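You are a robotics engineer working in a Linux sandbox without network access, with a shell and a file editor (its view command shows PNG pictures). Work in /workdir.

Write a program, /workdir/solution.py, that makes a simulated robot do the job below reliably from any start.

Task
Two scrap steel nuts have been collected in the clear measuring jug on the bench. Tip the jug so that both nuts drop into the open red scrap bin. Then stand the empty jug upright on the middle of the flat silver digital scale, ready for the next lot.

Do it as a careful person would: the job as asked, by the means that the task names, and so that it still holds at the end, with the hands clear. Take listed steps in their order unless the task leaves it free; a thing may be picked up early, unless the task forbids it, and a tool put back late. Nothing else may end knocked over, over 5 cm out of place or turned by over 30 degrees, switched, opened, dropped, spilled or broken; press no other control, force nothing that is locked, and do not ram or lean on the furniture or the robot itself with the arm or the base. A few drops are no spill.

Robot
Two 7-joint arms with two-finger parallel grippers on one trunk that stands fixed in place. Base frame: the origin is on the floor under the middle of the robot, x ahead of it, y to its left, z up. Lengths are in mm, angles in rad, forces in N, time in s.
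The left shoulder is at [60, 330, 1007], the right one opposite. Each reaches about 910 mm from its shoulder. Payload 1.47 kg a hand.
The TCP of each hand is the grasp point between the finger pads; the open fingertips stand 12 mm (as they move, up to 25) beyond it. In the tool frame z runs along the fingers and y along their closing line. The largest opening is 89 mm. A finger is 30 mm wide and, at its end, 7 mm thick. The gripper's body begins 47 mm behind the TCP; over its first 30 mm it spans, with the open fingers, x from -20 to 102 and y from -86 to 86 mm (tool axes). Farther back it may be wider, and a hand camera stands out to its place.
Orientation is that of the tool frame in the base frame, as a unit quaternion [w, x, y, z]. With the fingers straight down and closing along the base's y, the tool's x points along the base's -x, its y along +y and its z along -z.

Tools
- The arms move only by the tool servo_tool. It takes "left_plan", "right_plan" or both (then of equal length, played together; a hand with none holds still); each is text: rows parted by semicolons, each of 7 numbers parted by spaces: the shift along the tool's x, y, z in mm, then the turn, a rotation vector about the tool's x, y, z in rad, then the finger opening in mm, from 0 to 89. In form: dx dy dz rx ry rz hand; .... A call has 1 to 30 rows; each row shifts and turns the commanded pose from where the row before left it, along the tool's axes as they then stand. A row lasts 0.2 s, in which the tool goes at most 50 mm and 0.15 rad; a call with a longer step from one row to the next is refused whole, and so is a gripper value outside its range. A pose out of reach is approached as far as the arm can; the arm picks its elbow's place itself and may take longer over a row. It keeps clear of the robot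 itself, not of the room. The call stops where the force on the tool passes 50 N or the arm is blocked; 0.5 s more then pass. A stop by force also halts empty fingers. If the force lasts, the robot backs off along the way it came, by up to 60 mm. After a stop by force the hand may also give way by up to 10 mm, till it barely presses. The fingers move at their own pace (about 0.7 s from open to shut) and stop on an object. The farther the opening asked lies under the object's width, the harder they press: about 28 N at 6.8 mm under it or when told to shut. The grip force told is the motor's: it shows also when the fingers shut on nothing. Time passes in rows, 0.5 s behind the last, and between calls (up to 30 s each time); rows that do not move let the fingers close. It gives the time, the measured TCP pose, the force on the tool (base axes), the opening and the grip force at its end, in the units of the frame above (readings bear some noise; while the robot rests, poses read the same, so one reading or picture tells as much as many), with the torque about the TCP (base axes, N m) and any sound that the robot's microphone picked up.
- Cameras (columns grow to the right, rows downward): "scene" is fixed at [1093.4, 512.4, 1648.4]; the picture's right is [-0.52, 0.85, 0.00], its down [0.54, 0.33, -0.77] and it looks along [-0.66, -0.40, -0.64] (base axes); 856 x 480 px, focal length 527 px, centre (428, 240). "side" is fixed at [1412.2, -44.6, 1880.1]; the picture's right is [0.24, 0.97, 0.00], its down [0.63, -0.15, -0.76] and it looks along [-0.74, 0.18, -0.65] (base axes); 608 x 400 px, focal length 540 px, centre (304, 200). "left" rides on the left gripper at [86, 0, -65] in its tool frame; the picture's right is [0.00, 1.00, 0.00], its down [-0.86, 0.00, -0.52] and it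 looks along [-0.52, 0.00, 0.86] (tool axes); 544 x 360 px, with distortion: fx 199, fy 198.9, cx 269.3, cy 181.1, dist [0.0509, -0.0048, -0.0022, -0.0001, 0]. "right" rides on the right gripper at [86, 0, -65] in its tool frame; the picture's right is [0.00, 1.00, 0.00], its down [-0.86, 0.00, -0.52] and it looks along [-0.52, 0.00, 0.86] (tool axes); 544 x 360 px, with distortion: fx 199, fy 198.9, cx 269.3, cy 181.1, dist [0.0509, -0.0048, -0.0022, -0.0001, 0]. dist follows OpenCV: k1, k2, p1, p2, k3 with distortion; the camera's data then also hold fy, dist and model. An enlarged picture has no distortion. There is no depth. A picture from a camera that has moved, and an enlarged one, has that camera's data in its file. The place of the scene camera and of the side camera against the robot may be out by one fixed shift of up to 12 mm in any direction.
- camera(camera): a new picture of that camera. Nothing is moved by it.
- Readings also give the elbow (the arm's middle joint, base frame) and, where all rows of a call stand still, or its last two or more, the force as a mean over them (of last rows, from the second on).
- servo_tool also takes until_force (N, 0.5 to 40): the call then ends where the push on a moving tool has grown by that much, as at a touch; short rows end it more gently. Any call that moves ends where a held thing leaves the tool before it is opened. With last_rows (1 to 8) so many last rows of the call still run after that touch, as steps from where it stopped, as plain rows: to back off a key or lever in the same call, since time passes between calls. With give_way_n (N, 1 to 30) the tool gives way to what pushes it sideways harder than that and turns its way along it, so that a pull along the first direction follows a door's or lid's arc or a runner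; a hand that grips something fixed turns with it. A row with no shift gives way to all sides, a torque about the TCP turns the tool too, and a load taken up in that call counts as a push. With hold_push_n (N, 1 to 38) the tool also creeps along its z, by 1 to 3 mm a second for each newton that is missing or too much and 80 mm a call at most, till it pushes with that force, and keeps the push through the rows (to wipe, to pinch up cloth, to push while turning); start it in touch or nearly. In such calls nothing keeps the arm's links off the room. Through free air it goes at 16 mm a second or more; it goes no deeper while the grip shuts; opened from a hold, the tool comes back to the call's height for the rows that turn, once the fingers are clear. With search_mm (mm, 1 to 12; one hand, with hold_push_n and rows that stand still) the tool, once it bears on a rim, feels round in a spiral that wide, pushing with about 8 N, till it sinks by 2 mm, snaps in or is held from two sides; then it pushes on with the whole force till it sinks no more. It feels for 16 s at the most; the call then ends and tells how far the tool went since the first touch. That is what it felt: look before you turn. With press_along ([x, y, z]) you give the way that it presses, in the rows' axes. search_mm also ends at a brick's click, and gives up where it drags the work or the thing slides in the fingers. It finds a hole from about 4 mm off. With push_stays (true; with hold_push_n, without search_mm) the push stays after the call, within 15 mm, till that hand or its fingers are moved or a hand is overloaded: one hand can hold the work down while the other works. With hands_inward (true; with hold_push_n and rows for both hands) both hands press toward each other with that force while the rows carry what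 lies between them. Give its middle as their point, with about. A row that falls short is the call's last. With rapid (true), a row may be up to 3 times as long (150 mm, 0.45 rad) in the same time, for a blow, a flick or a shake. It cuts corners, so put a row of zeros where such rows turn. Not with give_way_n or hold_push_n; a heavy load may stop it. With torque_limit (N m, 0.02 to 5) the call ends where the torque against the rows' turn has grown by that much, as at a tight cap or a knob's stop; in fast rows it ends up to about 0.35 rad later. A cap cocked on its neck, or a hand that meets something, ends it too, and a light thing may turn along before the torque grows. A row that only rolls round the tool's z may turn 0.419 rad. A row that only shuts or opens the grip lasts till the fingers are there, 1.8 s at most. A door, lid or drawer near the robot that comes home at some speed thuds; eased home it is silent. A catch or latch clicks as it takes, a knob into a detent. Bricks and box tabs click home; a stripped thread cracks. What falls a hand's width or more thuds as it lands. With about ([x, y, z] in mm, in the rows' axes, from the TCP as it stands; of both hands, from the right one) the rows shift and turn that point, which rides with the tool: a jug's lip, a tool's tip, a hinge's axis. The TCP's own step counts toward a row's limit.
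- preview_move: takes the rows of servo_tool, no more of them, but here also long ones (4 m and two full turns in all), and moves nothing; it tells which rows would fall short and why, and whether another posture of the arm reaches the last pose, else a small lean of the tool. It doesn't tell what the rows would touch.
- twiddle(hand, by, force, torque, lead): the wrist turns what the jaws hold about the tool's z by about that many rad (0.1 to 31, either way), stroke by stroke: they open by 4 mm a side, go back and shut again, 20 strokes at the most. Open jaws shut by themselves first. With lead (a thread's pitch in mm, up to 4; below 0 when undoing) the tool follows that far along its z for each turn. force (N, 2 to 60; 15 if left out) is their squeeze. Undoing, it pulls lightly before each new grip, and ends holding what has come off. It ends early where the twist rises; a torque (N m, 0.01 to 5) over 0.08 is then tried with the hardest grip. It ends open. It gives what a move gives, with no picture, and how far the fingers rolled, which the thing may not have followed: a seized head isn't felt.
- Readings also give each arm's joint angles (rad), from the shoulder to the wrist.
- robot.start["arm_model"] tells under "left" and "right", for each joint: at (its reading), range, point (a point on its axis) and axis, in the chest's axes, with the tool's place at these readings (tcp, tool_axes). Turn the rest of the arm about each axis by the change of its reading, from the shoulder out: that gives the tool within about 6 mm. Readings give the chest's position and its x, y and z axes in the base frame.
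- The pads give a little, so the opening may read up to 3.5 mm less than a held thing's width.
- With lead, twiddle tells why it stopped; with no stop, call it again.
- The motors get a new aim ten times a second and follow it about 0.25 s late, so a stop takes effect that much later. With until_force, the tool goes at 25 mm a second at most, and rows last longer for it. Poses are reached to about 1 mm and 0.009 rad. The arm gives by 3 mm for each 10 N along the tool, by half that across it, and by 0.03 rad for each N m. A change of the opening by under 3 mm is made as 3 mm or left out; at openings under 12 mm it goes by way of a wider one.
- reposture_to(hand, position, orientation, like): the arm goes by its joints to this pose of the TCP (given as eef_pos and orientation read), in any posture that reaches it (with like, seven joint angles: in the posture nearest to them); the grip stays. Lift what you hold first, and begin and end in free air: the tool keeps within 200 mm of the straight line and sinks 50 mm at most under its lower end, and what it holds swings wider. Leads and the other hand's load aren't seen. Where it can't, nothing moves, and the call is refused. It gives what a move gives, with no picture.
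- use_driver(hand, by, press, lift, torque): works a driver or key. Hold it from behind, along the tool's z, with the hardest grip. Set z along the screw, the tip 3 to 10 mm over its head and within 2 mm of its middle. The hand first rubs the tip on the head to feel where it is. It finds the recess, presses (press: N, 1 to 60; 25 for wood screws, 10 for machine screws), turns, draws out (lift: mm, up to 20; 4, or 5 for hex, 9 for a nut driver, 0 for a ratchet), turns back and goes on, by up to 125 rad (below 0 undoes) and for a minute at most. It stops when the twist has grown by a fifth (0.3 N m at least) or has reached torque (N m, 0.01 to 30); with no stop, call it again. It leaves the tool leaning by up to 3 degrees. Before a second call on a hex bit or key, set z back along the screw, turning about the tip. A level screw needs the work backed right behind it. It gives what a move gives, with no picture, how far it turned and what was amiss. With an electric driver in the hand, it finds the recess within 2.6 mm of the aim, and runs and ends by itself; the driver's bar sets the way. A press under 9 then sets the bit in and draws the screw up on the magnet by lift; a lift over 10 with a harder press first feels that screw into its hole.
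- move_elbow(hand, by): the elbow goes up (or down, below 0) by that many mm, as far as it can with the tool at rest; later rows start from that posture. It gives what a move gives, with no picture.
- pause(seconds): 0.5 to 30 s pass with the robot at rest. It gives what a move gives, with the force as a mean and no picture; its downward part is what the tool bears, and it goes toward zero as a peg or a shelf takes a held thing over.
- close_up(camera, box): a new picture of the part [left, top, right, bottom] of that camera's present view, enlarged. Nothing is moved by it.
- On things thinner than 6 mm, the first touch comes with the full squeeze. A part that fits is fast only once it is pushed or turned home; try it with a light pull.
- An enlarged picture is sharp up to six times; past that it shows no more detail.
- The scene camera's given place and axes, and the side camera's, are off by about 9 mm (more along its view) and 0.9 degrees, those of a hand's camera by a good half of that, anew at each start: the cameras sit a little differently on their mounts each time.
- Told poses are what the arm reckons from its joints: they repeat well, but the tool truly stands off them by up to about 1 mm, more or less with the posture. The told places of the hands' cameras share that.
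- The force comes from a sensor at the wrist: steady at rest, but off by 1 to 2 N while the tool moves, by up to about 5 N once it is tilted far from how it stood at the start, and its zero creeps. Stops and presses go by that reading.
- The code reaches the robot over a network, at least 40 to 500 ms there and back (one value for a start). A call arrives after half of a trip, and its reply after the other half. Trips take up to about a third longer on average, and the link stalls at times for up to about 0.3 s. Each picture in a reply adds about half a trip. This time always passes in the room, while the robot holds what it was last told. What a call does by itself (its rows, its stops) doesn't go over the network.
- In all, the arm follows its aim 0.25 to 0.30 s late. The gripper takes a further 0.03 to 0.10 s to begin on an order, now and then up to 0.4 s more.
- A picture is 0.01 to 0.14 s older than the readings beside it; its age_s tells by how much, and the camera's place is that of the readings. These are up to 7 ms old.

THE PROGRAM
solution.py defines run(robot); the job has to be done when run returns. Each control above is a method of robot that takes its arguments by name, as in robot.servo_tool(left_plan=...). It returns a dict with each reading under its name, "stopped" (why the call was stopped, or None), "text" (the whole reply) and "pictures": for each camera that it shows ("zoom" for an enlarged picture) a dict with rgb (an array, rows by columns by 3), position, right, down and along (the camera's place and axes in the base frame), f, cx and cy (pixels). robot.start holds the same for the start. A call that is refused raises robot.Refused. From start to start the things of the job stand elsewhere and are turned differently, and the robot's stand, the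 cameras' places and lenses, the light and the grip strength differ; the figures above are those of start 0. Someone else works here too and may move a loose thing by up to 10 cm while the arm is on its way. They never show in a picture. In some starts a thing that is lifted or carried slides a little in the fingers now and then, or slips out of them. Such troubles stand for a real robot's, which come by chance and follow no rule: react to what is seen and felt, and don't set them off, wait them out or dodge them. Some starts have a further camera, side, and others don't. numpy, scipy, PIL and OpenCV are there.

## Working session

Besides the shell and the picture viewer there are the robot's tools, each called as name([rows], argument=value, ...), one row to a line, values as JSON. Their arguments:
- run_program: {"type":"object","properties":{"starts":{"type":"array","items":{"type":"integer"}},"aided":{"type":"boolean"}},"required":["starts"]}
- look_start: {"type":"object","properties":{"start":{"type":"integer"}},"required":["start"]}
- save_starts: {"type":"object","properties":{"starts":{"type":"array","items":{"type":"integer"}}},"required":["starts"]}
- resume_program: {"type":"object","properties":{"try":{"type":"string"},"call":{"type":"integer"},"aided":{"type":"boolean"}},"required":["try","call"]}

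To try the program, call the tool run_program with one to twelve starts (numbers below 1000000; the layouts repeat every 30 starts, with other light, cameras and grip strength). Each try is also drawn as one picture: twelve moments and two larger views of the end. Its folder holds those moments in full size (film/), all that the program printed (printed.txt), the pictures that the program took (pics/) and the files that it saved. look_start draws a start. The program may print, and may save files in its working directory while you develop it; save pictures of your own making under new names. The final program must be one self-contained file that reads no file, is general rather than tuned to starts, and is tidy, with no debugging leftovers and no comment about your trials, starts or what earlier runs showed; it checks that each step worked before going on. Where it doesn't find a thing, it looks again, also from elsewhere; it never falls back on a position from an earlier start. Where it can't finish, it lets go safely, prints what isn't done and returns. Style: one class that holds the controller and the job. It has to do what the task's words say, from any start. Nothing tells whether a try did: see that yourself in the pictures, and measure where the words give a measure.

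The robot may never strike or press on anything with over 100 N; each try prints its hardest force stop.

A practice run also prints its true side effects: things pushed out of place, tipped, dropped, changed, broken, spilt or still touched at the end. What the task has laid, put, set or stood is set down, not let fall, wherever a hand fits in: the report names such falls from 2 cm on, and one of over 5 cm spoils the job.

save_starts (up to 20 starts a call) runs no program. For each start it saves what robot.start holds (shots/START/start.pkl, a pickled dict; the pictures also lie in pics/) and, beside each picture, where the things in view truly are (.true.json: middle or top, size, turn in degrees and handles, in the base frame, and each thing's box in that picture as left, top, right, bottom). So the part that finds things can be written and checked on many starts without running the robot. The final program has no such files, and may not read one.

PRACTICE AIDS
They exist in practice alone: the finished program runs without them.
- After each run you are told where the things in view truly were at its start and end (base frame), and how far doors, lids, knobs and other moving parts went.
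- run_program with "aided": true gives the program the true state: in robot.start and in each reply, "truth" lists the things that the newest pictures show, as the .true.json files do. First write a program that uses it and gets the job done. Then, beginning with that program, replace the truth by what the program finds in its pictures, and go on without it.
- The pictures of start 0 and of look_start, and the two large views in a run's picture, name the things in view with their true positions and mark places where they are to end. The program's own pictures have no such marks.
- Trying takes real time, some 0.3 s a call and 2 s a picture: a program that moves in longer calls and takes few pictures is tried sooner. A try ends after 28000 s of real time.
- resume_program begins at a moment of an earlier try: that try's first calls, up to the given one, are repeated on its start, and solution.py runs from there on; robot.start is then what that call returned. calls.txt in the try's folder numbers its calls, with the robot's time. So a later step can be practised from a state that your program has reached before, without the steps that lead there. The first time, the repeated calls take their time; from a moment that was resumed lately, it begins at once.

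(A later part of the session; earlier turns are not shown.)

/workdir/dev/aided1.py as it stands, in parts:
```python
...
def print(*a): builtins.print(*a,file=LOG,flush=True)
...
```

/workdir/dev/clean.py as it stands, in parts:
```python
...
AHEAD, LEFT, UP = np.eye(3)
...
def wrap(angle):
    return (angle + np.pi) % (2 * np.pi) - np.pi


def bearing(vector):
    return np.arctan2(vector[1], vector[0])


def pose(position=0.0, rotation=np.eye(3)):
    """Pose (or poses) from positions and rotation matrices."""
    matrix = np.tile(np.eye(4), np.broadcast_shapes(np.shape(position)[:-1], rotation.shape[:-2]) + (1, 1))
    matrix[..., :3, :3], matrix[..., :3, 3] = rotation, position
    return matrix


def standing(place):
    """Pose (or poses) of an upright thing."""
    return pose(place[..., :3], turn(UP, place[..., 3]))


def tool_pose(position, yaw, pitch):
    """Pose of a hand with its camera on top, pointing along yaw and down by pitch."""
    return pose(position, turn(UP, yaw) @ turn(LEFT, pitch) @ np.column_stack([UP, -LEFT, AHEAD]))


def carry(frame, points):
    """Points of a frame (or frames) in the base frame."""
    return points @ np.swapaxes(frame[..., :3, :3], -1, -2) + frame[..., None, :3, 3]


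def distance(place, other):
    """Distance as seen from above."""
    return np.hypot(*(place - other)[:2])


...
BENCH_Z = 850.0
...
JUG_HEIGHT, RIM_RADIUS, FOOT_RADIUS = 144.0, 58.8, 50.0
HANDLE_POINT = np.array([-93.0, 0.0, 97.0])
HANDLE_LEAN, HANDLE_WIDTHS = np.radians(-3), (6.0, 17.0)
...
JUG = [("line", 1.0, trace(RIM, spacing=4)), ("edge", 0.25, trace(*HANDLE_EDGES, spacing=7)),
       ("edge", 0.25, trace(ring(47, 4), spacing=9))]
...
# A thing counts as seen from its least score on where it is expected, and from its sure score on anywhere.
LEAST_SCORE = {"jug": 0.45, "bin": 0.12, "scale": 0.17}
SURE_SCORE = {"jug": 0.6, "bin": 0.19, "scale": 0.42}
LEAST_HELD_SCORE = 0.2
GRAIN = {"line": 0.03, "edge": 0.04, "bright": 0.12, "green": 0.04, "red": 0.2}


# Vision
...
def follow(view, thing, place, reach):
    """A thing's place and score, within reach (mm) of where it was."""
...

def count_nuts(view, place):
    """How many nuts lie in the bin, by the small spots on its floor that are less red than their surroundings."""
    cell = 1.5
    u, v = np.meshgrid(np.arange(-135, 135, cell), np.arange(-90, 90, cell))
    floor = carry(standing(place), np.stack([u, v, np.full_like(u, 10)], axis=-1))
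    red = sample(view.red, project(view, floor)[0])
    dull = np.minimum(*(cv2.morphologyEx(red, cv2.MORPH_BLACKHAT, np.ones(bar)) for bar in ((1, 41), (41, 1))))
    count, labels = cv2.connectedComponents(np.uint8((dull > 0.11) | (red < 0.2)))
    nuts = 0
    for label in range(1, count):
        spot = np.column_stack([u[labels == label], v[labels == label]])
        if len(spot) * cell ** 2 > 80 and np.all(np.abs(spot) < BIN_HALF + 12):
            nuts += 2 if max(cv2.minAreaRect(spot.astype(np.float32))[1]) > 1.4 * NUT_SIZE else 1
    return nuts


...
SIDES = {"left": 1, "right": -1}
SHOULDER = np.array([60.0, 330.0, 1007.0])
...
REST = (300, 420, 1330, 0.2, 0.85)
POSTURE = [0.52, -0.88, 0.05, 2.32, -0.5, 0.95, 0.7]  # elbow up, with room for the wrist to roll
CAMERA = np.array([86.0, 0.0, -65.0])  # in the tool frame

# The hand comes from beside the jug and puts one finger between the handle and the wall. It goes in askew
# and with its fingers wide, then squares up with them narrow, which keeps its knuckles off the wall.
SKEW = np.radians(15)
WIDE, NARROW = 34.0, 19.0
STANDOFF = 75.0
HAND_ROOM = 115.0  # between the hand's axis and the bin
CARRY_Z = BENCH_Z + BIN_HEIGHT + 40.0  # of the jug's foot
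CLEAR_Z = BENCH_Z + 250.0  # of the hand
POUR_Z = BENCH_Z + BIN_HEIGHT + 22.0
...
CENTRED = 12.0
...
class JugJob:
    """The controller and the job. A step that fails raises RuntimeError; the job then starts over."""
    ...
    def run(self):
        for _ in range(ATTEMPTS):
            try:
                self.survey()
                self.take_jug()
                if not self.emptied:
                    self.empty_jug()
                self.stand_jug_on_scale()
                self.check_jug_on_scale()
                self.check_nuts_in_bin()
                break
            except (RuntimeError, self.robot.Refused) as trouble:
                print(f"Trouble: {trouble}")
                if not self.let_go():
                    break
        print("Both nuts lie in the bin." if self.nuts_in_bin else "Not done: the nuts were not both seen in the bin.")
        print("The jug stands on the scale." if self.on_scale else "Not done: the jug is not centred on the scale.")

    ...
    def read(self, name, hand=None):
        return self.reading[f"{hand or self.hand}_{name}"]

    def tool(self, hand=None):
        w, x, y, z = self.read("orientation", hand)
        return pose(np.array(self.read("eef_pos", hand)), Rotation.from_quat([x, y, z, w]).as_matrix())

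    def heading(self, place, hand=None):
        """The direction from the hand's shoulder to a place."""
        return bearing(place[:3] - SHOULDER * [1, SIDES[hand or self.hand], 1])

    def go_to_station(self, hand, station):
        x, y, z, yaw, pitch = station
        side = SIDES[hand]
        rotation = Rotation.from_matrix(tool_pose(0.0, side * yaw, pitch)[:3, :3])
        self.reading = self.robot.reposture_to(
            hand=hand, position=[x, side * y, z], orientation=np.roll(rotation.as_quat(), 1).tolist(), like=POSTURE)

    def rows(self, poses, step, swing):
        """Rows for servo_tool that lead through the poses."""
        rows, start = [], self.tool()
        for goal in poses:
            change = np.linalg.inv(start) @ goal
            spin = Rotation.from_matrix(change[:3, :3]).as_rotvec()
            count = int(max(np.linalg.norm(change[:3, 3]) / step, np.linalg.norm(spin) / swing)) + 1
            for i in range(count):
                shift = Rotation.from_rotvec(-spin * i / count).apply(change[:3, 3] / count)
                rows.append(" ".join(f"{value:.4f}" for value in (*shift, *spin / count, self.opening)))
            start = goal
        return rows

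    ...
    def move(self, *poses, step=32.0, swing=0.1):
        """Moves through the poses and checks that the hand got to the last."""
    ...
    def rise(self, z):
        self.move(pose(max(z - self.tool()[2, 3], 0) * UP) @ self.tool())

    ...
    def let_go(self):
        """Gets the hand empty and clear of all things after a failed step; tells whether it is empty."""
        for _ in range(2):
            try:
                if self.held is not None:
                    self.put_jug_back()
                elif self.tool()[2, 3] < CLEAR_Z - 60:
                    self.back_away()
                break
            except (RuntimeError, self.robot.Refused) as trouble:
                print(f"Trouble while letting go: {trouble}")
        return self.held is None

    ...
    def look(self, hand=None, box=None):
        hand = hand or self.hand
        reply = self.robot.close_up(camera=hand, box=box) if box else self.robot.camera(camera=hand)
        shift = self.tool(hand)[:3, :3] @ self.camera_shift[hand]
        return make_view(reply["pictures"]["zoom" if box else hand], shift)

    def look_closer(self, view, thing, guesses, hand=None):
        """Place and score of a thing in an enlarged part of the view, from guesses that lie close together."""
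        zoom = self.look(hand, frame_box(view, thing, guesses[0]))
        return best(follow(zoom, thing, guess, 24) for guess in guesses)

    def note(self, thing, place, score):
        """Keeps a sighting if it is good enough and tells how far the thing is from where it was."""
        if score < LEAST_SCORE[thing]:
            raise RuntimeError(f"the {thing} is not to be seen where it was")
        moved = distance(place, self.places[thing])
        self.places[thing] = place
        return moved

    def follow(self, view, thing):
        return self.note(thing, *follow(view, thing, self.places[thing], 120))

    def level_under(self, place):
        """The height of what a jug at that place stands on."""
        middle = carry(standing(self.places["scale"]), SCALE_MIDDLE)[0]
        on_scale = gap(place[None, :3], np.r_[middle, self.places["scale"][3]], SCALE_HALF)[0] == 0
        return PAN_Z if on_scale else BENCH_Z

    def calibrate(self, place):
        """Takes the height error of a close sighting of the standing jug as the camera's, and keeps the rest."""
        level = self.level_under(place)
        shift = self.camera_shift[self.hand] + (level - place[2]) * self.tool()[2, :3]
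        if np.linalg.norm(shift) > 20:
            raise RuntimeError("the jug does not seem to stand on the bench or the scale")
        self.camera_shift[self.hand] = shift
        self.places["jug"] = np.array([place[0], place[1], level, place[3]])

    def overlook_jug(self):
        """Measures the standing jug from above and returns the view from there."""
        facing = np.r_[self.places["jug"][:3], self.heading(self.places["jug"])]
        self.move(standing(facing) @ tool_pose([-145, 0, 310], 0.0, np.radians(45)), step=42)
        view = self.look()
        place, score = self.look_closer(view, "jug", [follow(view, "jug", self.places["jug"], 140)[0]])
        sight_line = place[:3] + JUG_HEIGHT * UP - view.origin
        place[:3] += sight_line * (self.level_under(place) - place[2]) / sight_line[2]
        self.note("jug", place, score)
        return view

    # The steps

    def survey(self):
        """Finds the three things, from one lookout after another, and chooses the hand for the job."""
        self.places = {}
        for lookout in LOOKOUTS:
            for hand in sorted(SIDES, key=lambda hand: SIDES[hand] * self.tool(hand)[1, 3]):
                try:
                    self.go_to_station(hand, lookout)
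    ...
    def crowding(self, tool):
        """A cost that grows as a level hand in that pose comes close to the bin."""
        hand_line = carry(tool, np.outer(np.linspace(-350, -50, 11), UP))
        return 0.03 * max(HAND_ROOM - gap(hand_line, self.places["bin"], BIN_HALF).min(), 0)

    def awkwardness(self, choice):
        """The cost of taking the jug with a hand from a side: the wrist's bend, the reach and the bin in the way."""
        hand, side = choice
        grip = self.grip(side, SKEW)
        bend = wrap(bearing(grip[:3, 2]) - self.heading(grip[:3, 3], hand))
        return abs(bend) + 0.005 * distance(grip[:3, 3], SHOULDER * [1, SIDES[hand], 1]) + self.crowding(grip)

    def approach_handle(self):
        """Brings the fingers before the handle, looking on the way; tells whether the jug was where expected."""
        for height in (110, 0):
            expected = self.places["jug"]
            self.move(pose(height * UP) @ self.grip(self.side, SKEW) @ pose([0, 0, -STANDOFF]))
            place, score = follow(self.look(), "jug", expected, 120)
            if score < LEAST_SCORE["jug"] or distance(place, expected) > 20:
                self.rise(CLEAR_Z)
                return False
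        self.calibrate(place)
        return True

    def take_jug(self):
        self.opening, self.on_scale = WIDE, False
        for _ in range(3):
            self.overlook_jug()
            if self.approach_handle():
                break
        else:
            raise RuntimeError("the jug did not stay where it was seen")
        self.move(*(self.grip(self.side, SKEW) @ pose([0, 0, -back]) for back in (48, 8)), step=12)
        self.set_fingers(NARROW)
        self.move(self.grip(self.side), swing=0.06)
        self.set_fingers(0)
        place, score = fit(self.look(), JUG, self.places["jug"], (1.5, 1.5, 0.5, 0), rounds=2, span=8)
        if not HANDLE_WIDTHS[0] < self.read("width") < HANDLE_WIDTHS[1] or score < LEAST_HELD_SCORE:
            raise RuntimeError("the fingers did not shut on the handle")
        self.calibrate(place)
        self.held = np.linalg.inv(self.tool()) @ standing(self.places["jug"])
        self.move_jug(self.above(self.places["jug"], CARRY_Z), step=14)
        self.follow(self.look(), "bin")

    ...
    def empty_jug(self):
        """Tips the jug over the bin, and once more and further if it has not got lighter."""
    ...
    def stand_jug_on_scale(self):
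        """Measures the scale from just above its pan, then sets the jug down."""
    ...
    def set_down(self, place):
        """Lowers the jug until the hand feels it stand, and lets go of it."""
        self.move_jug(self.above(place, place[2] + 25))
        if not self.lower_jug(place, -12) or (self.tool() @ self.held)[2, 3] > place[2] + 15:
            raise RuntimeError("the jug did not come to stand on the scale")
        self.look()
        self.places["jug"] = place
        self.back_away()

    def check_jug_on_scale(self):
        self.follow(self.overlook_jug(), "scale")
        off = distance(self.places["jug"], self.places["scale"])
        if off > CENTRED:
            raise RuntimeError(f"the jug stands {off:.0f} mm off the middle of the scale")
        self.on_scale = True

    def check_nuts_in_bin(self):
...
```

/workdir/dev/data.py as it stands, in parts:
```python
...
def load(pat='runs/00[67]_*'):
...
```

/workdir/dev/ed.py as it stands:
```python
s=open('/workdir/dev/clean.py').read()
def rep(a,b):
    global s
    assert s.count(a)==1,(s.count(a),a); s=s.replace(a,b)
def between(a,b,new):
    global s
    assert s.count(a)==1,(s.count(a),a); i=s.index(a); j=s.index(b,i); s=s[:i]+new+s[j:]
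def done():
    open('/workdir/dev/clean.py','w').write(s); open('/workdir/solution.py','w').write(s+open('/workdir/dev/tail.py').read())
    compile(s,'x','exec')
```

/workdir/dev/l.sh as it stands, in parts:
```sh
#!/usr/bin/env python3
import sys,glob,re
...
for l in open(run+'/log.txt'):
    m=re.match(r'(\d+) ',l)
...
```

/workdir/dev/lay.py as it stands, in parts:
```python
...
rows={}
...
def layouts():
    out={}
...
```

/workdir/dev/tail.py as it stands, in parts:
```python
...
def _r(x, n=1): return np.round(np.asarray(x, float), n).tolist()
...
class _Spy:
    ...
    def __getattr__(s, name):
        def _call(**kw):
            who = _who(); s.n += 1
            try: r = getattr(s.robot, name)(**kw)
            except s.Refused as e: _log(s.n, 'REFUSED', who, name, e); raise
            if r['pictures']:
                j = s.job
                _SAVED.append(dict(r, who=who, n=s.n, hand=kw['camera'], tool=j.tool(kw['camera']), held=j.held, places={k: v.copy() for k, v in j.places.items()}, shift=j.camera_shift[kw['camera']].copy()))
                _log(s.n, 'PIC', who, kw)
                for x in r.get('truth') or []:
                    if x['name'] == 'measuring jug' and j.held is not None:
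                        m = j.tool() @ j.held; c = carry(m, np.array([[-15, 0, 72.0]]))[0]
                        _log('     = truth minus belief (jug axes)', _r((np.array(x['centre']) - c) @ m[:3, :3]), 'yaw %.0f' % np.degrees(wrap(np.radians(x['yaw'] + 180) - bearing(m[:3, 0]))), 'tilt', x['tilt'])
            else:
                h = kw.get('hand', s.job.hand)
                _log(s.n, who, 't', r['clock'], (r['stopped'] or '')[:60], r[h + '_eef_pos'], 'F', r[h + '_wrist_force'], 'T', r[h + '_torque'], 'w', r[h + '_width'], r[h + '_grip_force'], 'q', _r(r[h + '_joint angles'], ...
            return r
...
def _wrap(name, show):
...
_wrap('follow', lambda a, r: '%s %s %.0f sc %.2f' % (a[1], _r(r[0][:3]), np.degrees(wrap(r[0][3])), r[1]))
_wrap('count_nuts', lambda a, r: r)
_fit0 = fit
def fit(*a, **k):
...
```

```bash
cd /workdir/dev && python3 - <<'E'
import pickle
L=pickle.load(open('/workdir/runs/019_start125/saved.pkl','rb'))
prev={}
for r in L:
    for t in r.get('truth') or []:
        if 'nut' in t['name']: continue
        c=(tuple(round(x) for x in t.get('centre',t.get('top'))),t['yaw'])
        if prev.get(t['name'])!=c and t['name'] in('scrap bin','measuring jug'): print(r['n'],r['who'][:30],t['name'],c)
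        prev[t['name']]=c
E
./l.sh 125 12 45 F | grep -v '= ' | cut -c1-150
```

```text
2 survey/search_with/look measuring jug ((635, 173, 922), 180.0)
2 survey/search_with/look scrap bin ((722, -13, 912), 74.0)
12 approach_ 23.1   539 237 1055 F 0.3 -0.1 0.0 T 0.00 -0.01 -0.02 w 33.6 q 1.5 -1.8 -1.5 2.4 -0.4 0.6 -1.2 
14 approach_ 25.7   539 238 946 F 0.1 -0.2 0.5 T 0.08 0.00 -0.01 w 33.6 q 1.5 -1.8 -1.7 2.4 -0.3 0.6 -1.6 
16 take_jug 29.2   557 160 947 F 0.2 0.2 0.2 T 0.03 0.00 -0.03 w 33.6 q 1.7 -1.8 -1.7 2.4 -0.3 0.3 -1.5 
17 set_finge 30.6   557 160 947 F 0.1 0.1 0.2 T 0.02 0.00 -0.02 w 18.8 q 1.7 -1.8 -1.7 2.4 -0.3 0.3 -1.5 
18 take_jug 32.4   558 152 947 F -0.3 0.6 0.2 T 0.05 0.00 0.05 w 18.8 q 1.8 -1.8 -1.6 2.1 -0.2 0.7 -1.6 
19 set_finge 33.7   559 152 947 F 0.3 0.5 0.2 T 0.07 0.06 0.03 w 9.6 q 1.8 -1.8 -1.6 2.1 -0.2 0.7 -1.6 
21 take_jug 37.7   558 153 1112 F -0.2 -0.3 -2.2 T 0.00 0.20 0.02 w 9.6 q 1.9 -1.6 -1.4 2.1 -0.1 0.7 -1.3 
23 weigh 41.1   558 153 1112 F -0.1 0.0 -2.0 T 0.03 0.20 0.01 w 9.6 q 1.9 -1.6 -1.4 2.1 -0.1 0.7 -1.3 
24 tip 47.4   644 -55 1159 F -0.6 -0.2 -2.2 T 0.07 -0.10 0.07 w 9.2 q 2.6 -1.4 -1.2 1.9 0.7 -0.6 -0.5 
25 tip 51.5   714 -4 1161 F 0.1 -0.3 -1.7 T 0.04 -0.11 0.01 w 9.2 q 2.6 -1.2 -1.4 1.6 1.2 -0.3 -0.3 thud, thud
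26 tip 57.4   550 -124 1112 F 0.0 -0.2 -1.6 T -0.08 0.11 0.01 w 9.2 q 2.8 -1.0 -1.6 2.1 0.1 -0.8 -1.1 
27 weigh 59.2   550 -123 1112 F -0.1 -0.1 -1.5 T -0.08 0.10 0.03 w 9.2 q 2.8 -1.0 -1.6 2.1 0.1 -0.8 -1.1 
28 stand_jug 60.8   564 -223 1112 F -0.1 0.0 -1.5 T -0.06 0.11 0.01 w 9.2 q 3.1 -1.2 -1.6 1.8 0.2 -0.7 -1.4 
29 rise 62.1   564 -223 1145 F -0.3 -0.2 -1.7 T -0.08 0.10 0.04 w 9.2 q 3.1 -1.1 -1.6 1.8 0.3 -0.6 -1.4 
30 put_jug_b 66.2   560 152 1143 F 0.1 0.2 -1.7 T -0.03 0.13 -0.02 w 9.6 q 1.9 -1.4 -1.3 2.1 0.1 0.7 -1.4 
31 lower 73.9   560 152 1010 F 0.0 -0.1 -1.3 T 0.03 0.13 -0.01 w 9.6 q 1.8 -1.6 -1.6 2.1 -0.0 0.7 -1.6 
32 lower 77.9 STOP 16 the force on the  560 153 952 F 0.3 -0.2 -0.3 T -0.03 0.02 -0.04 w 9.6 q 1.9 -1.6 -1.7 2.1 -0.0 0.7 -1.7 
33 set_finge 79.2   560 153 952 F 0.4 0.3 0.2 T 0.01 0.00 -0.02 w 18.8 q 1.9 -1.6 -1.7 2.1 -0.0 0.7 -1.7 
34 back_away 81.7   559 229 952 F 0.0 0.2 0.1 T 0.02 -0.01 0.00 w 18.8 q 1.7 -1.6 -1.7 2.0 -0.0 0.9 -1.7 
35 rise 83.6   559 228 1100 F 0.5 0.0 0.0 T -0.01 0.00 -0.08 w 18.8 q 1.7 -1.5 -1.4 2.0 0.1 0.9 -1.5 
36 go_to_sta 87.2   400 200 1250 F 0.0 -0.1 -0.2 T 0.03 -0.02 0.00 w 18.8 q 0.5 -0.9 0.1 2.3 -0.5 0.9 0.7 
41 go_to_sta 93.6   400 -200 1250 F 0.2 1.1 0.3 T -0.11 0.05 -0.12 w 88.8 q 0.5 -0.9 0.1 2.3 -0.5 1.0 0.7 
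43 go_to_sta 95.9   300 -421 1331 F 0.4 0.7 0.0 T -0.09 0.04 -0.07 w 88.8 q 0.2 -1.0 -0.2 2.0 -0.3 1.5 0.2 
44 overlook_ 97.6   531 191 1151 F 0.6 -0.1 -0.2 T 0.02 0.02 -0.02 w 33.6 q 0.7 -0.5 -0.4 2.3 -0.4 0.6 0.3 Traceback (most recent call last):
  File "<stdin>", line 7, in <module>
KeyError: 'yaw'
```

```bash
cd /workdir/dev && python3 - <<'E'
import pickle
L=pickle.load(open('/workdir/runs/019_start125/saved.pkl','rb'))
prev={}
for r in L:
    for t in r.get('truth') or []:
        if t['name'] not in('scrap bin',): continue
        c=(tuple(round(x) for x in t['centre']),t['yaw'])
        if prev.get(t['name'])!=c: print(r['n'],r['who'][:30],t['name'],c)
        prev[t['name']]=c
E
./l.sh 125 44 100 | grep -v '= ' | cut -c1-130
```

```text
2 survey/search_with/look scrap bin ((722, -13, 912), 74.0)
37 survey/search_with/look scrap bin ((723, -13, 912), 74.0)
55 take_jug/look scrap bin ((721, -16, 912), 76.0)
84 take_jug/look scrap bin ((719, -26, 912), 79.0)
97 survey/search_with/look scrap bin ((718, -28, 912), 80.0)
115 take_jug/look scrap bin ((715, -37, 912), 84.0)
44 overlook_ 97.6   531 191 1151 F -0.2 w 33.6 q 0.7 -0.5 -0.4 2.3 -0.4 0.6 0.3 
47 approach_ 103.6   551 221 1056 F 0.2 w 33.6 q 1.6 -1.8 -1.4 2.3 -0.4 0.6 -1.2 
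49 approach_ 106.4   551 224 946 F 0.2 w 33.6 q 1.6 -1.8 -1.7 2.3 -0.3 0.6 -1.6 
51 take_jug 110.0   566 146 948 F 0.0 w 33.6 q 1.8 -1.8 -1.7 2.3 -0.3 0.4 -1.5 
52 set_finge 111.3   566 147 948 F 0.1 w 18.8 q 1.8 -1.8 -1.7 2.3 -0.3 0.4 -1.5 
53 take_jug 113.3   567 139 947 F 0.1 w 18.8 q 1.9 -1.8 -1.6 2.0 -0.2 0.8 -1.6 
54 set_finge 114.6   567 140 947 F 0.1 w 9.2 q 1.9 -1.8 -1.6 2.0 -0.2 0.8 -1.6 
56 take_jug 118.7   566 140 1112 F -1.7 w 9.2 q 2.0 -1.6 -1.4 2.0 -0.1 0.8 -1.4 
58 rise 121.5   566 139 1144 F -1.5 w 9.2 q 2.0 -1.5 -1.3 2.0 -0.1 0.8 -1.3 
59 put_jug_b 122.6   567 140 1143 F -1.6 w 9.2 q 2.0 -1.5 -1.3 2.0 -0.1 0.8 -1.3 
60 lower 129.5   568 139 1010 F -1.3 w 9.2 q 1.9 -1.7 -1.5 2.0 -0.2 0.8 -1.5 
61 lower 133.6 STOP 17 the force on the  568 140 948 F 0.4 w 9.2 q 1.9 -1.8 -1.6 2.0 -0.2 0.8 -1.6 
62 set_finge 134.9   568 140 947 F 0.1 w 18.4 q 1.9 -1.8 -1.6 2.0 -0.2 0.8 -1.6 
63 back_away 137.4   570 215 947 F 0.0 w 18.4 q 1.8 -1.7 -1.6 1.9 -0.2 1.0 -1.6 
64 rise 139.4   571 214 1100 F -0.1 w 18.4 q 1.8 -1.6 -1.4 1.9 -0.1 1.0 -1.4 
65 go_to_sta 142.9   400 200 1250 F -0.1 w 18.4 q 0.5 -0.9 0.0 2.3 -0.5 0.9 0.7 
70 go_to_sta 149.5   400 -200 1250 F 0.0 w 88.8 q 0.5 -0.9 0.1 2.3 -0.5 0.9 0.7 
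72 go_to_sta 151.7   300 -421 1331 F 0.1 w 88.8 q 0.2 -1.0 -0.2 2.0 -0.3 1.5 0.1 
73 overlook_ 153.8   538 176 1150 F -0.2 w 33.6 q 0.7 -0.5 -0.4 2.3 -0.3 0.5 0.3 
76 approach_ 159.8   566 217 1057 F -0.1 w 33.6 q 1.7 -1.8 -1.4 2.1 -0.3 0.8 -1.3 
78 approach_ 162.6   566 218 945 F -0.1 w 33.6 q 1.7 -1.8 -1.7 2.1 -0.2 0.8 -1.6 
80 take_jug 166.0   572 144 947 F 0.0 w 33.6 q 1.9 -1.8 -1.6 2.1 -0.2 0.6 -1.6 
81 set_finge 167.3   572 144 948 F -0.1 w 18.4 q 1.9 -1.8 -1.6 2.1 -0.2 0.6 -1.6 
82 take_jug 169.2   574 137 947 F -0.4 w 18.4 q 2.0 -1.8 -1.6 1.8 -0.2 1.0 -1.6 
83 set_finge 170.5   574 137 947 F 0.2 w 9.6 q 2.0 -1.8 -1.6 1.8 -0.2 1.0 -1.6 
85 take_jug 174.6   574 136 1112 F -1.8 w 9.6 q 2.1 -1.6 -1.4 1.8 -0.1 1.0 -1.4 
87 stand_jug 180.5   583 -258 1112 F -1.5 w 9.6 q 3.1 -1.5 -1.5 1.4 -2.8 0.4 1.2 
88 rise 181.8   584 -256 1129 F -1.7 w 9.6 q 3.1 -1.4 -1.5 1.4 -2.7 0.4 1.3 
89 rise 182.8   585 -255 1137 F -1.7 w 9.6 q 3.1 -1.4 -1.5 1.4 -2.7 0.4 1.3 
90 put_jug_b 186.3   572 137 1143 F -1.4 w 9.6 q 2.8 -1.2 -2.1 0.6 -2.5 -1.5 1.6 
91 lower 193.2   573 137 1012 F -1.4 w 9.6 q 2.7 -1.4 -2.1 0.9 -2.6 -1.4 1.3 
92 lower 197.2 STOP 16 the force on the  573 136 952 F -0.4 w 9.6 q 2.7 -1.5 -2.1 0.8 -2.6 -1.4 1.2 
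93 set_finge 198.5   574 136 952 F -0.2 w 18.8 q 2.7 -1.5 -2.1 0.8 -2.6 -1.4 1.2 
94 back_away 201.0   583 200 951 F 0.1 w 18.8 q 2.8 -1.6 -2.1 0.5 -2.6 -1.7 1.3 
95 rise 202.9   581 200 1091 F -0.2 w 18.8 q 2.8 -1.3 -2.1 0.5 -2.6 -1.7 1.5 
96 go_to_sta 207.4   400 200 1250 F -0.1 w 18.8 q 0.5 -0.9 0.0 2.3 -0.5 0.9 0.7 
```

```bash
cd /workdir/dev && python3 - <<'E'
exec(open('/workdir/dev/ed.py').read())
rep("HANDLE_POINT = np.array([-93.0, 0.0, 97.0])","HANDLE_POINT = np.array([-94.0, 0.0, 97.0])")
rep('''LEAST_SCORE = {"jug": 0.45, "bin": 0.12, "scale": 0.17}''','''LEAST_SCORE = {"jug": 0.45, "bin": 0.08, "scale": 0.1}''')
rep('''def count_nuts(view, place):''','''def camera_shift(sightings, level):
    """The shift of a hand camera on its mount that best reconciles its sightings of a thing standing at a level,
    and by how much they still disagree. A sighting is the place as seen and the tool's rotation."""
    terms = np.vstack([np.c_[rotation, -AHEAD, -LEFT] for _, rotation in sightings] + [np.eye(3, 5) * MOUNT_STIFFNESS])
    errors = np.concatenate([level * UP - place for place, _ in sightings] + [np.zeros(3)])
    solution = np.linalg.lstsq(terms, errors, rcond=None)[0]
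    return solution[:3], np.linalg.norm(terms @ solution - errors)


def count_nuts(view, place):''')
rep('''"red": 0.2}
''','''"red": 0.2}
MOUNT_STIFFNESS = np.array([[0.3], [0.3], [0.15]])  # a camera is likelier to be off along the tool than across it
''')
rep('''POSTURE = [0.52, -0.88, 0.05, 2.32, -0.5, 0.95, 0.7]  # elbow up, with room for the wrist to roll
''','''LOOKING_POSTURE = [0.52, -0.88, 0.05, 2.32, -0.5, 0.95, 0.7]
''')
between('''    def go_to_station(self, hand, station):''','''    def rows(self''','''    def reposture(self, goal, posture, hand=None):
        orientation = np.roll(Rotation.from_matrix(goal[:3, :3]).as_quat(), 1)
        self.reading = self.robot.reposture_to(
            hand=hand or self.hand, position=goal[:3, 3].tolist(), orientation=orientation.tolist(), like=posture)

    def go_to_station(self, hand, station):
        x, y, z, yaw, pitch = station
        self.reposture(tool_pose([x, SIDES[hand] * y, z], SIDES[hand] * yaw, pitch), LOOKING_POSTURE, hand)

    def working_posture(self, goal):
        """Joint angles for a level hand beside the jug with the elbow up, so that the forearm clears the bin."""
        outward = self.side * SIDES[self.hand]
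        return [-SIDES[self.hand] * self.heading(goal[:3, 3]), 0.3, 0.0, 1.8, 1.6 * outward, 1.8, -2.2 * outward]

''')
between('''    def calibrate(self, place):''','''    # The steps''','''    def sighting(self, place):
        """A place just seen, as it appears without the camera's shift, and the tool's rotation."""
        rotation = self.tool()[:3, :3]
        return place[:3] - rotation @ self.camera_shift[self.hand], rotation

    def overlook_jug(self):
        """Measures the standing jug from above; returns the view from there and the sighting."""
        facing = np.r_[self.places["jug"][:3], self.heading(self.places["jug"])]
        self.reposture(standing(facing) @ tool_pose([-145, 0, 310], 0.0, np.radians(45)), LOOKING_POSTURE)
        view = self.look()
        place, score = self.look_closer(view, "jug", [follow(view, "jug", self.places["jug"], 140)[0]])
        sight_line = place[:3] + JUG_HEIGHT * UP - view.origin
        slide = sight_line * (self.level_under(place) - place[2]) / sight_line[2]
        self.note("jug", place + np.r_[slide, 0], score)
        return view, self.sighting(place)

''')
between('''    def approach_handle(self):''','''        self.move(*(self.grip(self.side, SKEW) @ pose([0, 0, -back])''','''    def before_handle(self, height):
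        return pose(height * UP) @ self.grip(self.side, SKEW) @ pose([0, 0, -STANDOFF])

    def approach_handle(self):
        """Brings the fingers before the handle, looking on the way; tells whether the jug stayed where it was."""
        sightings = [self.overlook_jug()[1]]
        self.reposture(self.before_handle(250), self.working_posture(self.before_handle(250)))
        for height in (110, 0):
            self.move(self.before_handle(height))
            place, score = follow(self.look(), "jug", self.places["jug"], 120)
            sightings.append(self.sighting(place))
            level = self.places["jug"][2]
            shift, mismatch = camera_shift(sightings, level)
            if score < LEAST_SCORE["jug"] or mismatch > 10:
                self.rise(CLEAR_Z)
                return False
            self.camera_shift[self.hand] = shift
            seen, rotation = sightings[-1]
            self.places["jug"] = np.r_[(seen + rotation @ shift)[:2], level, place[3]]
        return True

    def take_jug(self):
        self.opening, self.on_scale = WIDE, False
        if not any(self.approach_handle() for _ in range(3)):
            raise RuntimeError("the jug did not stay where it was seen")
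''')
rep('''fit(self.look(), JUG, self.places["jug"], (1.5, 1.5, 0.5, 0), rounds=2, span=8)''','''fit(self.look(), JUG, self.places["jug"], (1.5, 1.5, 0.5, 0), rounds=2, span=8)''')
rep('''        self.calibrate(place)
        self.held''','''        self.places["jug"] = np.r_[place[:2], self.places["jug"][2:]]
        self.held''')
rep('''        self.look()
        self.places["jug"] = place''','''        self.places["jug"] = place''')
rep('''self.follow(self.overlook_jug(), "scale")''','''self.follow(self.overlook_jug()[0], "scale")''')
rep("CLEAR_Z = BENCH_Z + 250.0","CLEAR_Z = BENCH_Z + 320.0")
rep("elif self.tool()[2, 3] < CLEAR_Z - 60:","elif self.tool()[2, 3] < BENCH_Z + 190:")
rep('''                self.take_jug()
                if not self.emptied:
                    self.empty_jug()
                self.stand_jug_on_scale()
                self.check_jug_on_scale()
''','''                if not (self.emptied and self.on_scale):
                    self.take_jug()
                    if not self.emptied:
                        self.empty_jug()
                    self.stand_jug_on_scale()
                self.check_jug_on_scale()
''')
rep('''        if off > CENTRED:
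            raise RuntimeError(f"the jug stands {off:.0f} mm off the middle of the scale")
        self.on_scale = True
''','''        self.on_scale = off <= CENTRED
        if not self.on_scale:
            raise RuntimeError(f"the jug stands {off:.0f} mm off the middle of the scale")
''')
between('''        """The cost of taking the jug with a hand''','''    def before_handle''','''        """The cost of taking the jug with a hand from a side: the wrist's bend, the reach and the bin in the way."""
        hand, side = choice
        grip, shoulder = self.grip(side, SKEW), SHOULDER * [1, SIDES[hand], 1]
        bend = wrap(bearing(grip[:3, 2]) - self.heading(grip[:3, 3], hand))
        wrist = distance(carry(grip, -WRIST_BACK * UP)[0], shoulder)
        farthest = max(distance(place[:3], shoulder) for place in self.places.values())
        strain = max(300 - wrist, wrist - 700, 0) + max(farthest - 850, 0)
        return abs(bend) + 0.005 * farthest + 0.02 * strain + self.crowding(grip)

''')
rep('''CAMERA = np.array([86.0, 0.0, -65.0])  # in the tool frame
''','''CAMERA = np.array([86.0, 0.0, -65.0])  # in the tool frame
WRIST_BACK = 250.0  # behind the TCP
''')
done()
t=open('tail.py').read()
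t=t.replace("'q', _r(r[h + '_joint angles'], 2), r.get('heard') or '')","'q', _r(r[h + '_joint angles'], 2), 'ez%d' % r[h + '_elbow'][2], r.get('heard') or '')")
t=t.replace("_wrap('count_nuts'","_wrap('camera_shift', lambda a, r: '%s mis %.1f' % (_r(r[0]), r[1]))\n_wrap('count_nuts'")
open('tail.py','w').write(t); done()
E
cat > e16.py <<'E'
from arm import *
from lay import layouts
class R: start=S
for k,L in layouts().items():
    j=JugJob(R); j.places=dict(L)
    c=sorted((j.awkwardness((h,s)),h,s) for h in SIDES for s in(1,-1))
    print(k,' '.join('%s%+d %.1f'%(h[0],s,a) for a,h,s in c[:2]),end=' | ' if k%3<2 else '\n')
E
python3 e16.py
```

```text
0 l+1 4.9 l-1 5.0 | 1 l+1 5.1 l-1 8.5 | 2 l+1 5.1 r-1 5.8
3 l+1 4.9 l-1 7.1 | 4 l+1 4.9 l-1 6.1 | 5 l+1 5.1 r-1 5.1
6 r-1 5.1 r+1 5.2 | 7 l+1 4.9 l-1 6.9 | 8 l+1 4.9 l-1 6.7
9 l+1 5.0 r-1 8.0 | 10 l+1 4.9 l-1 5.3 | 11 l+1 5.0 r-1 7.1
12 l+1 5.1 r-1 6.5 | 13 l+1 4.9 l-1 8.3 | 14 l+1 5.2 r-1 8.2
15 l+1 5.1 l-1 6.2 | 16 r-1 4.9 l+1 5.2 | 17 l+1 6.0 r-1 8.6
18 l+1 4.9 l-1 5.2 | 19 l+1 5.1 l-1 7.2 | 20 l+1 5.1 r-1 6.0
21 l+1 5.1 l-1 7.2 | 22 l+1 4.9 l-1 6.7 | 23 l-1 4.7 l+1 5.0
24 l+1 5.4 l-1 9.1 | 25 l+1 5.0 r-1 8.3 | 26 l+1 5.1 r-1 5.4
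27 l+1 4.9 l-1 5.8 | 28 l+1 4.9 l-1 7.8 | 29 l-1 5.0 l+1 5.0
```

```bash
cd /workdir/dev && python3 - <<'E'
exec(open('/workdir/dev/ed.py').read())
between('''        """The cost of taking the jug with a hand''','''    def before_handle''','''        """The cost of taking the jug with a hand from a side: the wrist's bend, the reach and the bin in the way."""
        hand, side = choice
        grip, shoulder = self.grip(side, SKEW), SHOULDER * [1, SIDES[hand], 1]
        bend = side * wrap(self.heading(grip[:3, 3], hand) - bearing(grip[:3, 2]))
        wrist = distance(carry(grip, -WRIST_BACK * UP)[0], shoulder)
        farthest = max(distance(place[:3], shoulder) for place in self.places.values())
        reach = 0.003 * farthest + 0.02 * (max(300 - wrist, wrist - 700, 0) + max(farthest - 850, 0))
        return abs(bend - EASY_BEND) + reach + self.crowding(grip) + (side != SIDES[hand])

''')
rep('''WRIST_BACK = 250.0  # behind the TCP
''','''WRIST_BACK = 250.0  # behind the TCP
EASY_BEND = np.radians(60)  # of a level hand, sideways from the line of the arm
''')
rep("return 0.03 * max(HAND_ROOM","return 0.05 * max(HAND_ROOM")
done()
E
python3 e16.py
```

```text
0 l+1 2.5 l-1 3.9 | 1 l+1 2.6 l-1 9.2 | 2 l+1 2.4 r-1 5.1
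3 l+1 2.5 l-1 7.5 | 4 l+1 2.5 l-1 5.8 | 5 l+1 2.5 r-1 4.1
6 r-1 2.5 r+1 3.6 | 7 l+1 2.5 l-1 7.1 | 8 l+1 2.5 l-1 6.6
9 l+1 2.4 r-1 8.6 | 10 l+1 2.5 l-1 4.5 | 11 l+1 2.4 r-1 7.2
12 l+1 2.4 r-1 6.4 | 13 l+1 2.4 l-1 9.1 | 14 l+1 2.6 r-1 8.5
15 l+1 2.6 l-1 5.8 | 16 l+1 2.6 r-1 3.2 | 17 l+1 3.2 r-1 9.1
18 l+1 2.4 l-1 3.9 | 19 l+1 2.6 l-1 7.0 | 20 l+1 2.4 r-1 5.5
21 l+1 2.6 l-1 7.3 | 22 l+1 2.4 l-1 6.5 | 23 l+1 2.5 l-1 3.2
24 l+1 2.7 l-1 9.7 | 25 l+1 2.4 r-1 9.1 | 26 l+1 2.4 r-1 4.6
27 l+1 2.5 l-1 5.2 | 28 l+1 2.5 l-1 8.8 | 29 l+1 2.5 l-1 3.5
```

run_program(starts=[125,126,118,17], aided=true)

```text
start 125: the program ran to its end; ended at 464 s after 204 calls; force stops 0; side effects: jug tipped; jug was dropped, not set down; picture: runs/020_start125/film.png
truly, at the start (base frame, mm): measuring jug middle [635.0, 173.0, 922.0], turned 180.0 degrees; scrap bin middle [722.0, -13.0, 912.0], turned 74.0 degrees; M16 nut middle [630.0, 173.0, 860.0], turned -90.0 degrees; M16 nut middle [670.0, 173.0, 860.0], turned -90.0 degrees; kitchen scale pan top [658.0, -237.0, 868.0], turned -90.0 degrees; kitchen scale tare button middle [554.0, -292.0, 869.0], slid to -0.0 (shut 0.0, open 2.0)
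truly, at the end (base frame, mm): measuring jug middle [382.0, 254.0, 48.0], turned -37.0 degrees; scrap bin middle [722.0, -13.0, 912.0], turned 75.0 degrees; M16 nut middle [755.0, 43.0, 866.0], turned 165.0 degrees; M16 nut middle [703.0, 46.0, 860.0], turned -106.0 degrees; kitchen scale pan top [658.0, -237.0, 868.0], turned -90.0 degrees; kitchen scale tare button middle [554.0, -292.0, 869.0], slid to -0.0 (shut 0.0, open 2.0)
truly, parts that move: kitchen scale tare button slides from 0 (shut) to 2 (open) mm: -0 at the start, -0 to -0 on the way, -0 at the end; left bench drawer slides from 0 (shut) to 400 (open) mm: 0 at the start, 0 to 0 on the way, 0 at the end; right bench drawer slides from 0 (shut) to 400 (open) mm: 0 at the start, 0 to 0 on the way, 0 at the end
Trouble: the scale did not stay where it was seen
Trouble: the scale did not stay where it was seen
Trouble: the scale did not stay where it was seen
Trouble: the scale did not stay where it was seen
Trouble: could not find the jug
Not done: the nuts were not both seen in the bin.
Not done: the jug is not centred on the scale.

start 126: the program ran to its end; ended at 245 s after 150 calls; force stops 0; side effects: none; picture: runs/020_start126/film.png
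truly, at the start (base frame, mm): measuring jug middle [487.0, 129.0, 922.0], turned -135.0 degrees; scrap bin middle [704.0, 99.0, 912.0], turned -49.0 degrees; M16 nut middle [483.0, 125.0, 860.0], turned -45.0 degrees; M16 nut middle [511.0, 153.0, 860.0], turned -45.0 degrees; kitchen scale pan top [793.0, -145.0, 868.0], turned -45.0 degrees
truly, at the end (base frame, mm): measuring jug middle [485.0, 153.0, 922.0], turned -133.0 degrees; scrap bin middle [704.0, 99.0, 912.0], turned -49.0 degrees; M16 nut middle [479.0, 146.0, 860.0], turned -43.0 degrees; M16 nut middle [507.0, 176.0, 860.0], turned -43.0 degrees; kitchen scale pan top [793.0, -145.0, 868.0], turned -45.0 degrees
truly, parts that move: kitchen scale tare button slides from 0 (shut) to 2 (open) mm: -0 at the start, -0 to -0 on the way, -0 at the end; left bench drawer slides from 0 (shut) to 400 (open) mm: 0 at the start, 0 to 0 on the way, 0 at the end
Trouble: the bin is not to be seen where it was
Trouble: the bin is not to be seen where it was
Trouble: the bin is not to be seen where it was
Trouble: the bin is not to be seen where it was
Trouble: the bin is not to be seen where it was
Not done: the nuts were not both seen in the bin.
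Not done: the jug is not centred on the scale.

start 118: the program ran to its end; ended at 329 s after 171 calls; force stops 0; side effects: jug tipped; scrap bin was pushed out of place; scale was pushed out of place; jug was dropped, not set down; picture: runs/020_start118/film.png
truly, at the start (base frame, mm): measuring jug middle [635.0, 453.0, 922.0], turned 180.0 degrees; scrap bin middle [615.0, 260.0, 912.0], turned 88.0 degrees; M16 nut middle [630.0, 453.0, 860.0], turned -90.0 degrees; M16 nut middle [670.0, 453.0, 860.0], turned -90.0 degrees; kitchen scale pan top [658.0, 43.0, 868.0], turned -90.0 degrees; kitchen scale tare button middle [554.0, -12.0, 869.0], slid to -0.0 (shut 0.0, open 2.0)
truly, at the end (base frame, mm): measuring jug middle [-888.0, 249.0, 48.0], turned 111.0 degrees; scrap bin middle [560.0, 136.0, 912.0], turned 99.0 degrees; M16 nut middle [623.0, 91.0, 866.0], turned -116.0 degrees; M16 nut middle [585.0, 77.0, 866.0], turned 9.0 degrees; kitchen scale pan top [649.0, -26.0, 868.0], turned -90.0 degrees
truly, parts that move: kitchen scale tare button slides from 0 (shut) to 2 (open) mm: -0 at the start, -0 to -0 on the way, -0 at the end; left bench drawer slides from 0 (shut) to 400 (open) mm: 0 at the start, 0 to 0 on the way, 0 at the end
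Trouble: the arm could not reach its goal
Trouble while letting go: the arm could not reach its goal
Trouble while letting go: the arm could not reach its goal
Trouble: could not find the jug
Trouble: could not find the jug
Trouble: could not find the jug
Trouble: could not find the jug
Not done: the nuts were not both seen in the bin.
Not done: the jug is not centred on the scale.

start 17: the program ran to its end; ended at 84 s after 41 calls; force stops 0; side effects: none; picture: runs/020_start17/film.png
truly, at the start (base frame, mm): measuring jug middle [727.0, 200.0, 922.0], turned 180.0 degrees; scrap bin middle [685.0, 7.0, 912.0], turned -112.0 degrees; M16 nut middle [722.0, 200.0, 860.0], turned -90.0 degrees; M16 nut middle [762.0, 200.0, 860.0], turned -90.0 degrees; kitchen scale pan top [750.0, -210.0, 868.0], turned -90.0 degrees
truly, at the end (base frame, mm): measuring jug middle [741.0, -219.0, 940.0], turned -137.0 degrees; scrap bin middle [686.0, 7.0, 912.0], turned -113.0 degrees; M16 nut middle [781.0, -3.0, 860.0], turned 114.0 degrees; M16 nut middle [765.0, 27.0, 860.0], turned -20.0 degrees; kitchen scale pan top [750.0, -210.0, 868.0], turned -90.0 degrees; kitchen scale middle [732.0, -210.0, 859.0], turned -90.0 degrees; kitchen scale tare button middle [646.0, -265.0, 869.0], slid to -0.0 (shut 0.0, open 2.0)
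truly, parts that move: left bench drawer slides from 0 (shut) to 400 (open) mm: 0 at the start, 0 to 0 on the way, 0 at the end; kitchen scale tare button slides from 0 (shut) to 2 (open) mm: -0 at the start, -0 to -0 on the way, -0 at the end; right bench drawer slides from 0 (shut) to 400 (open) mm: 0 at the start, 0 to 0 on the way, 0 at the end
Both nuts lie in the bin.
The jug stands on the scale.
```

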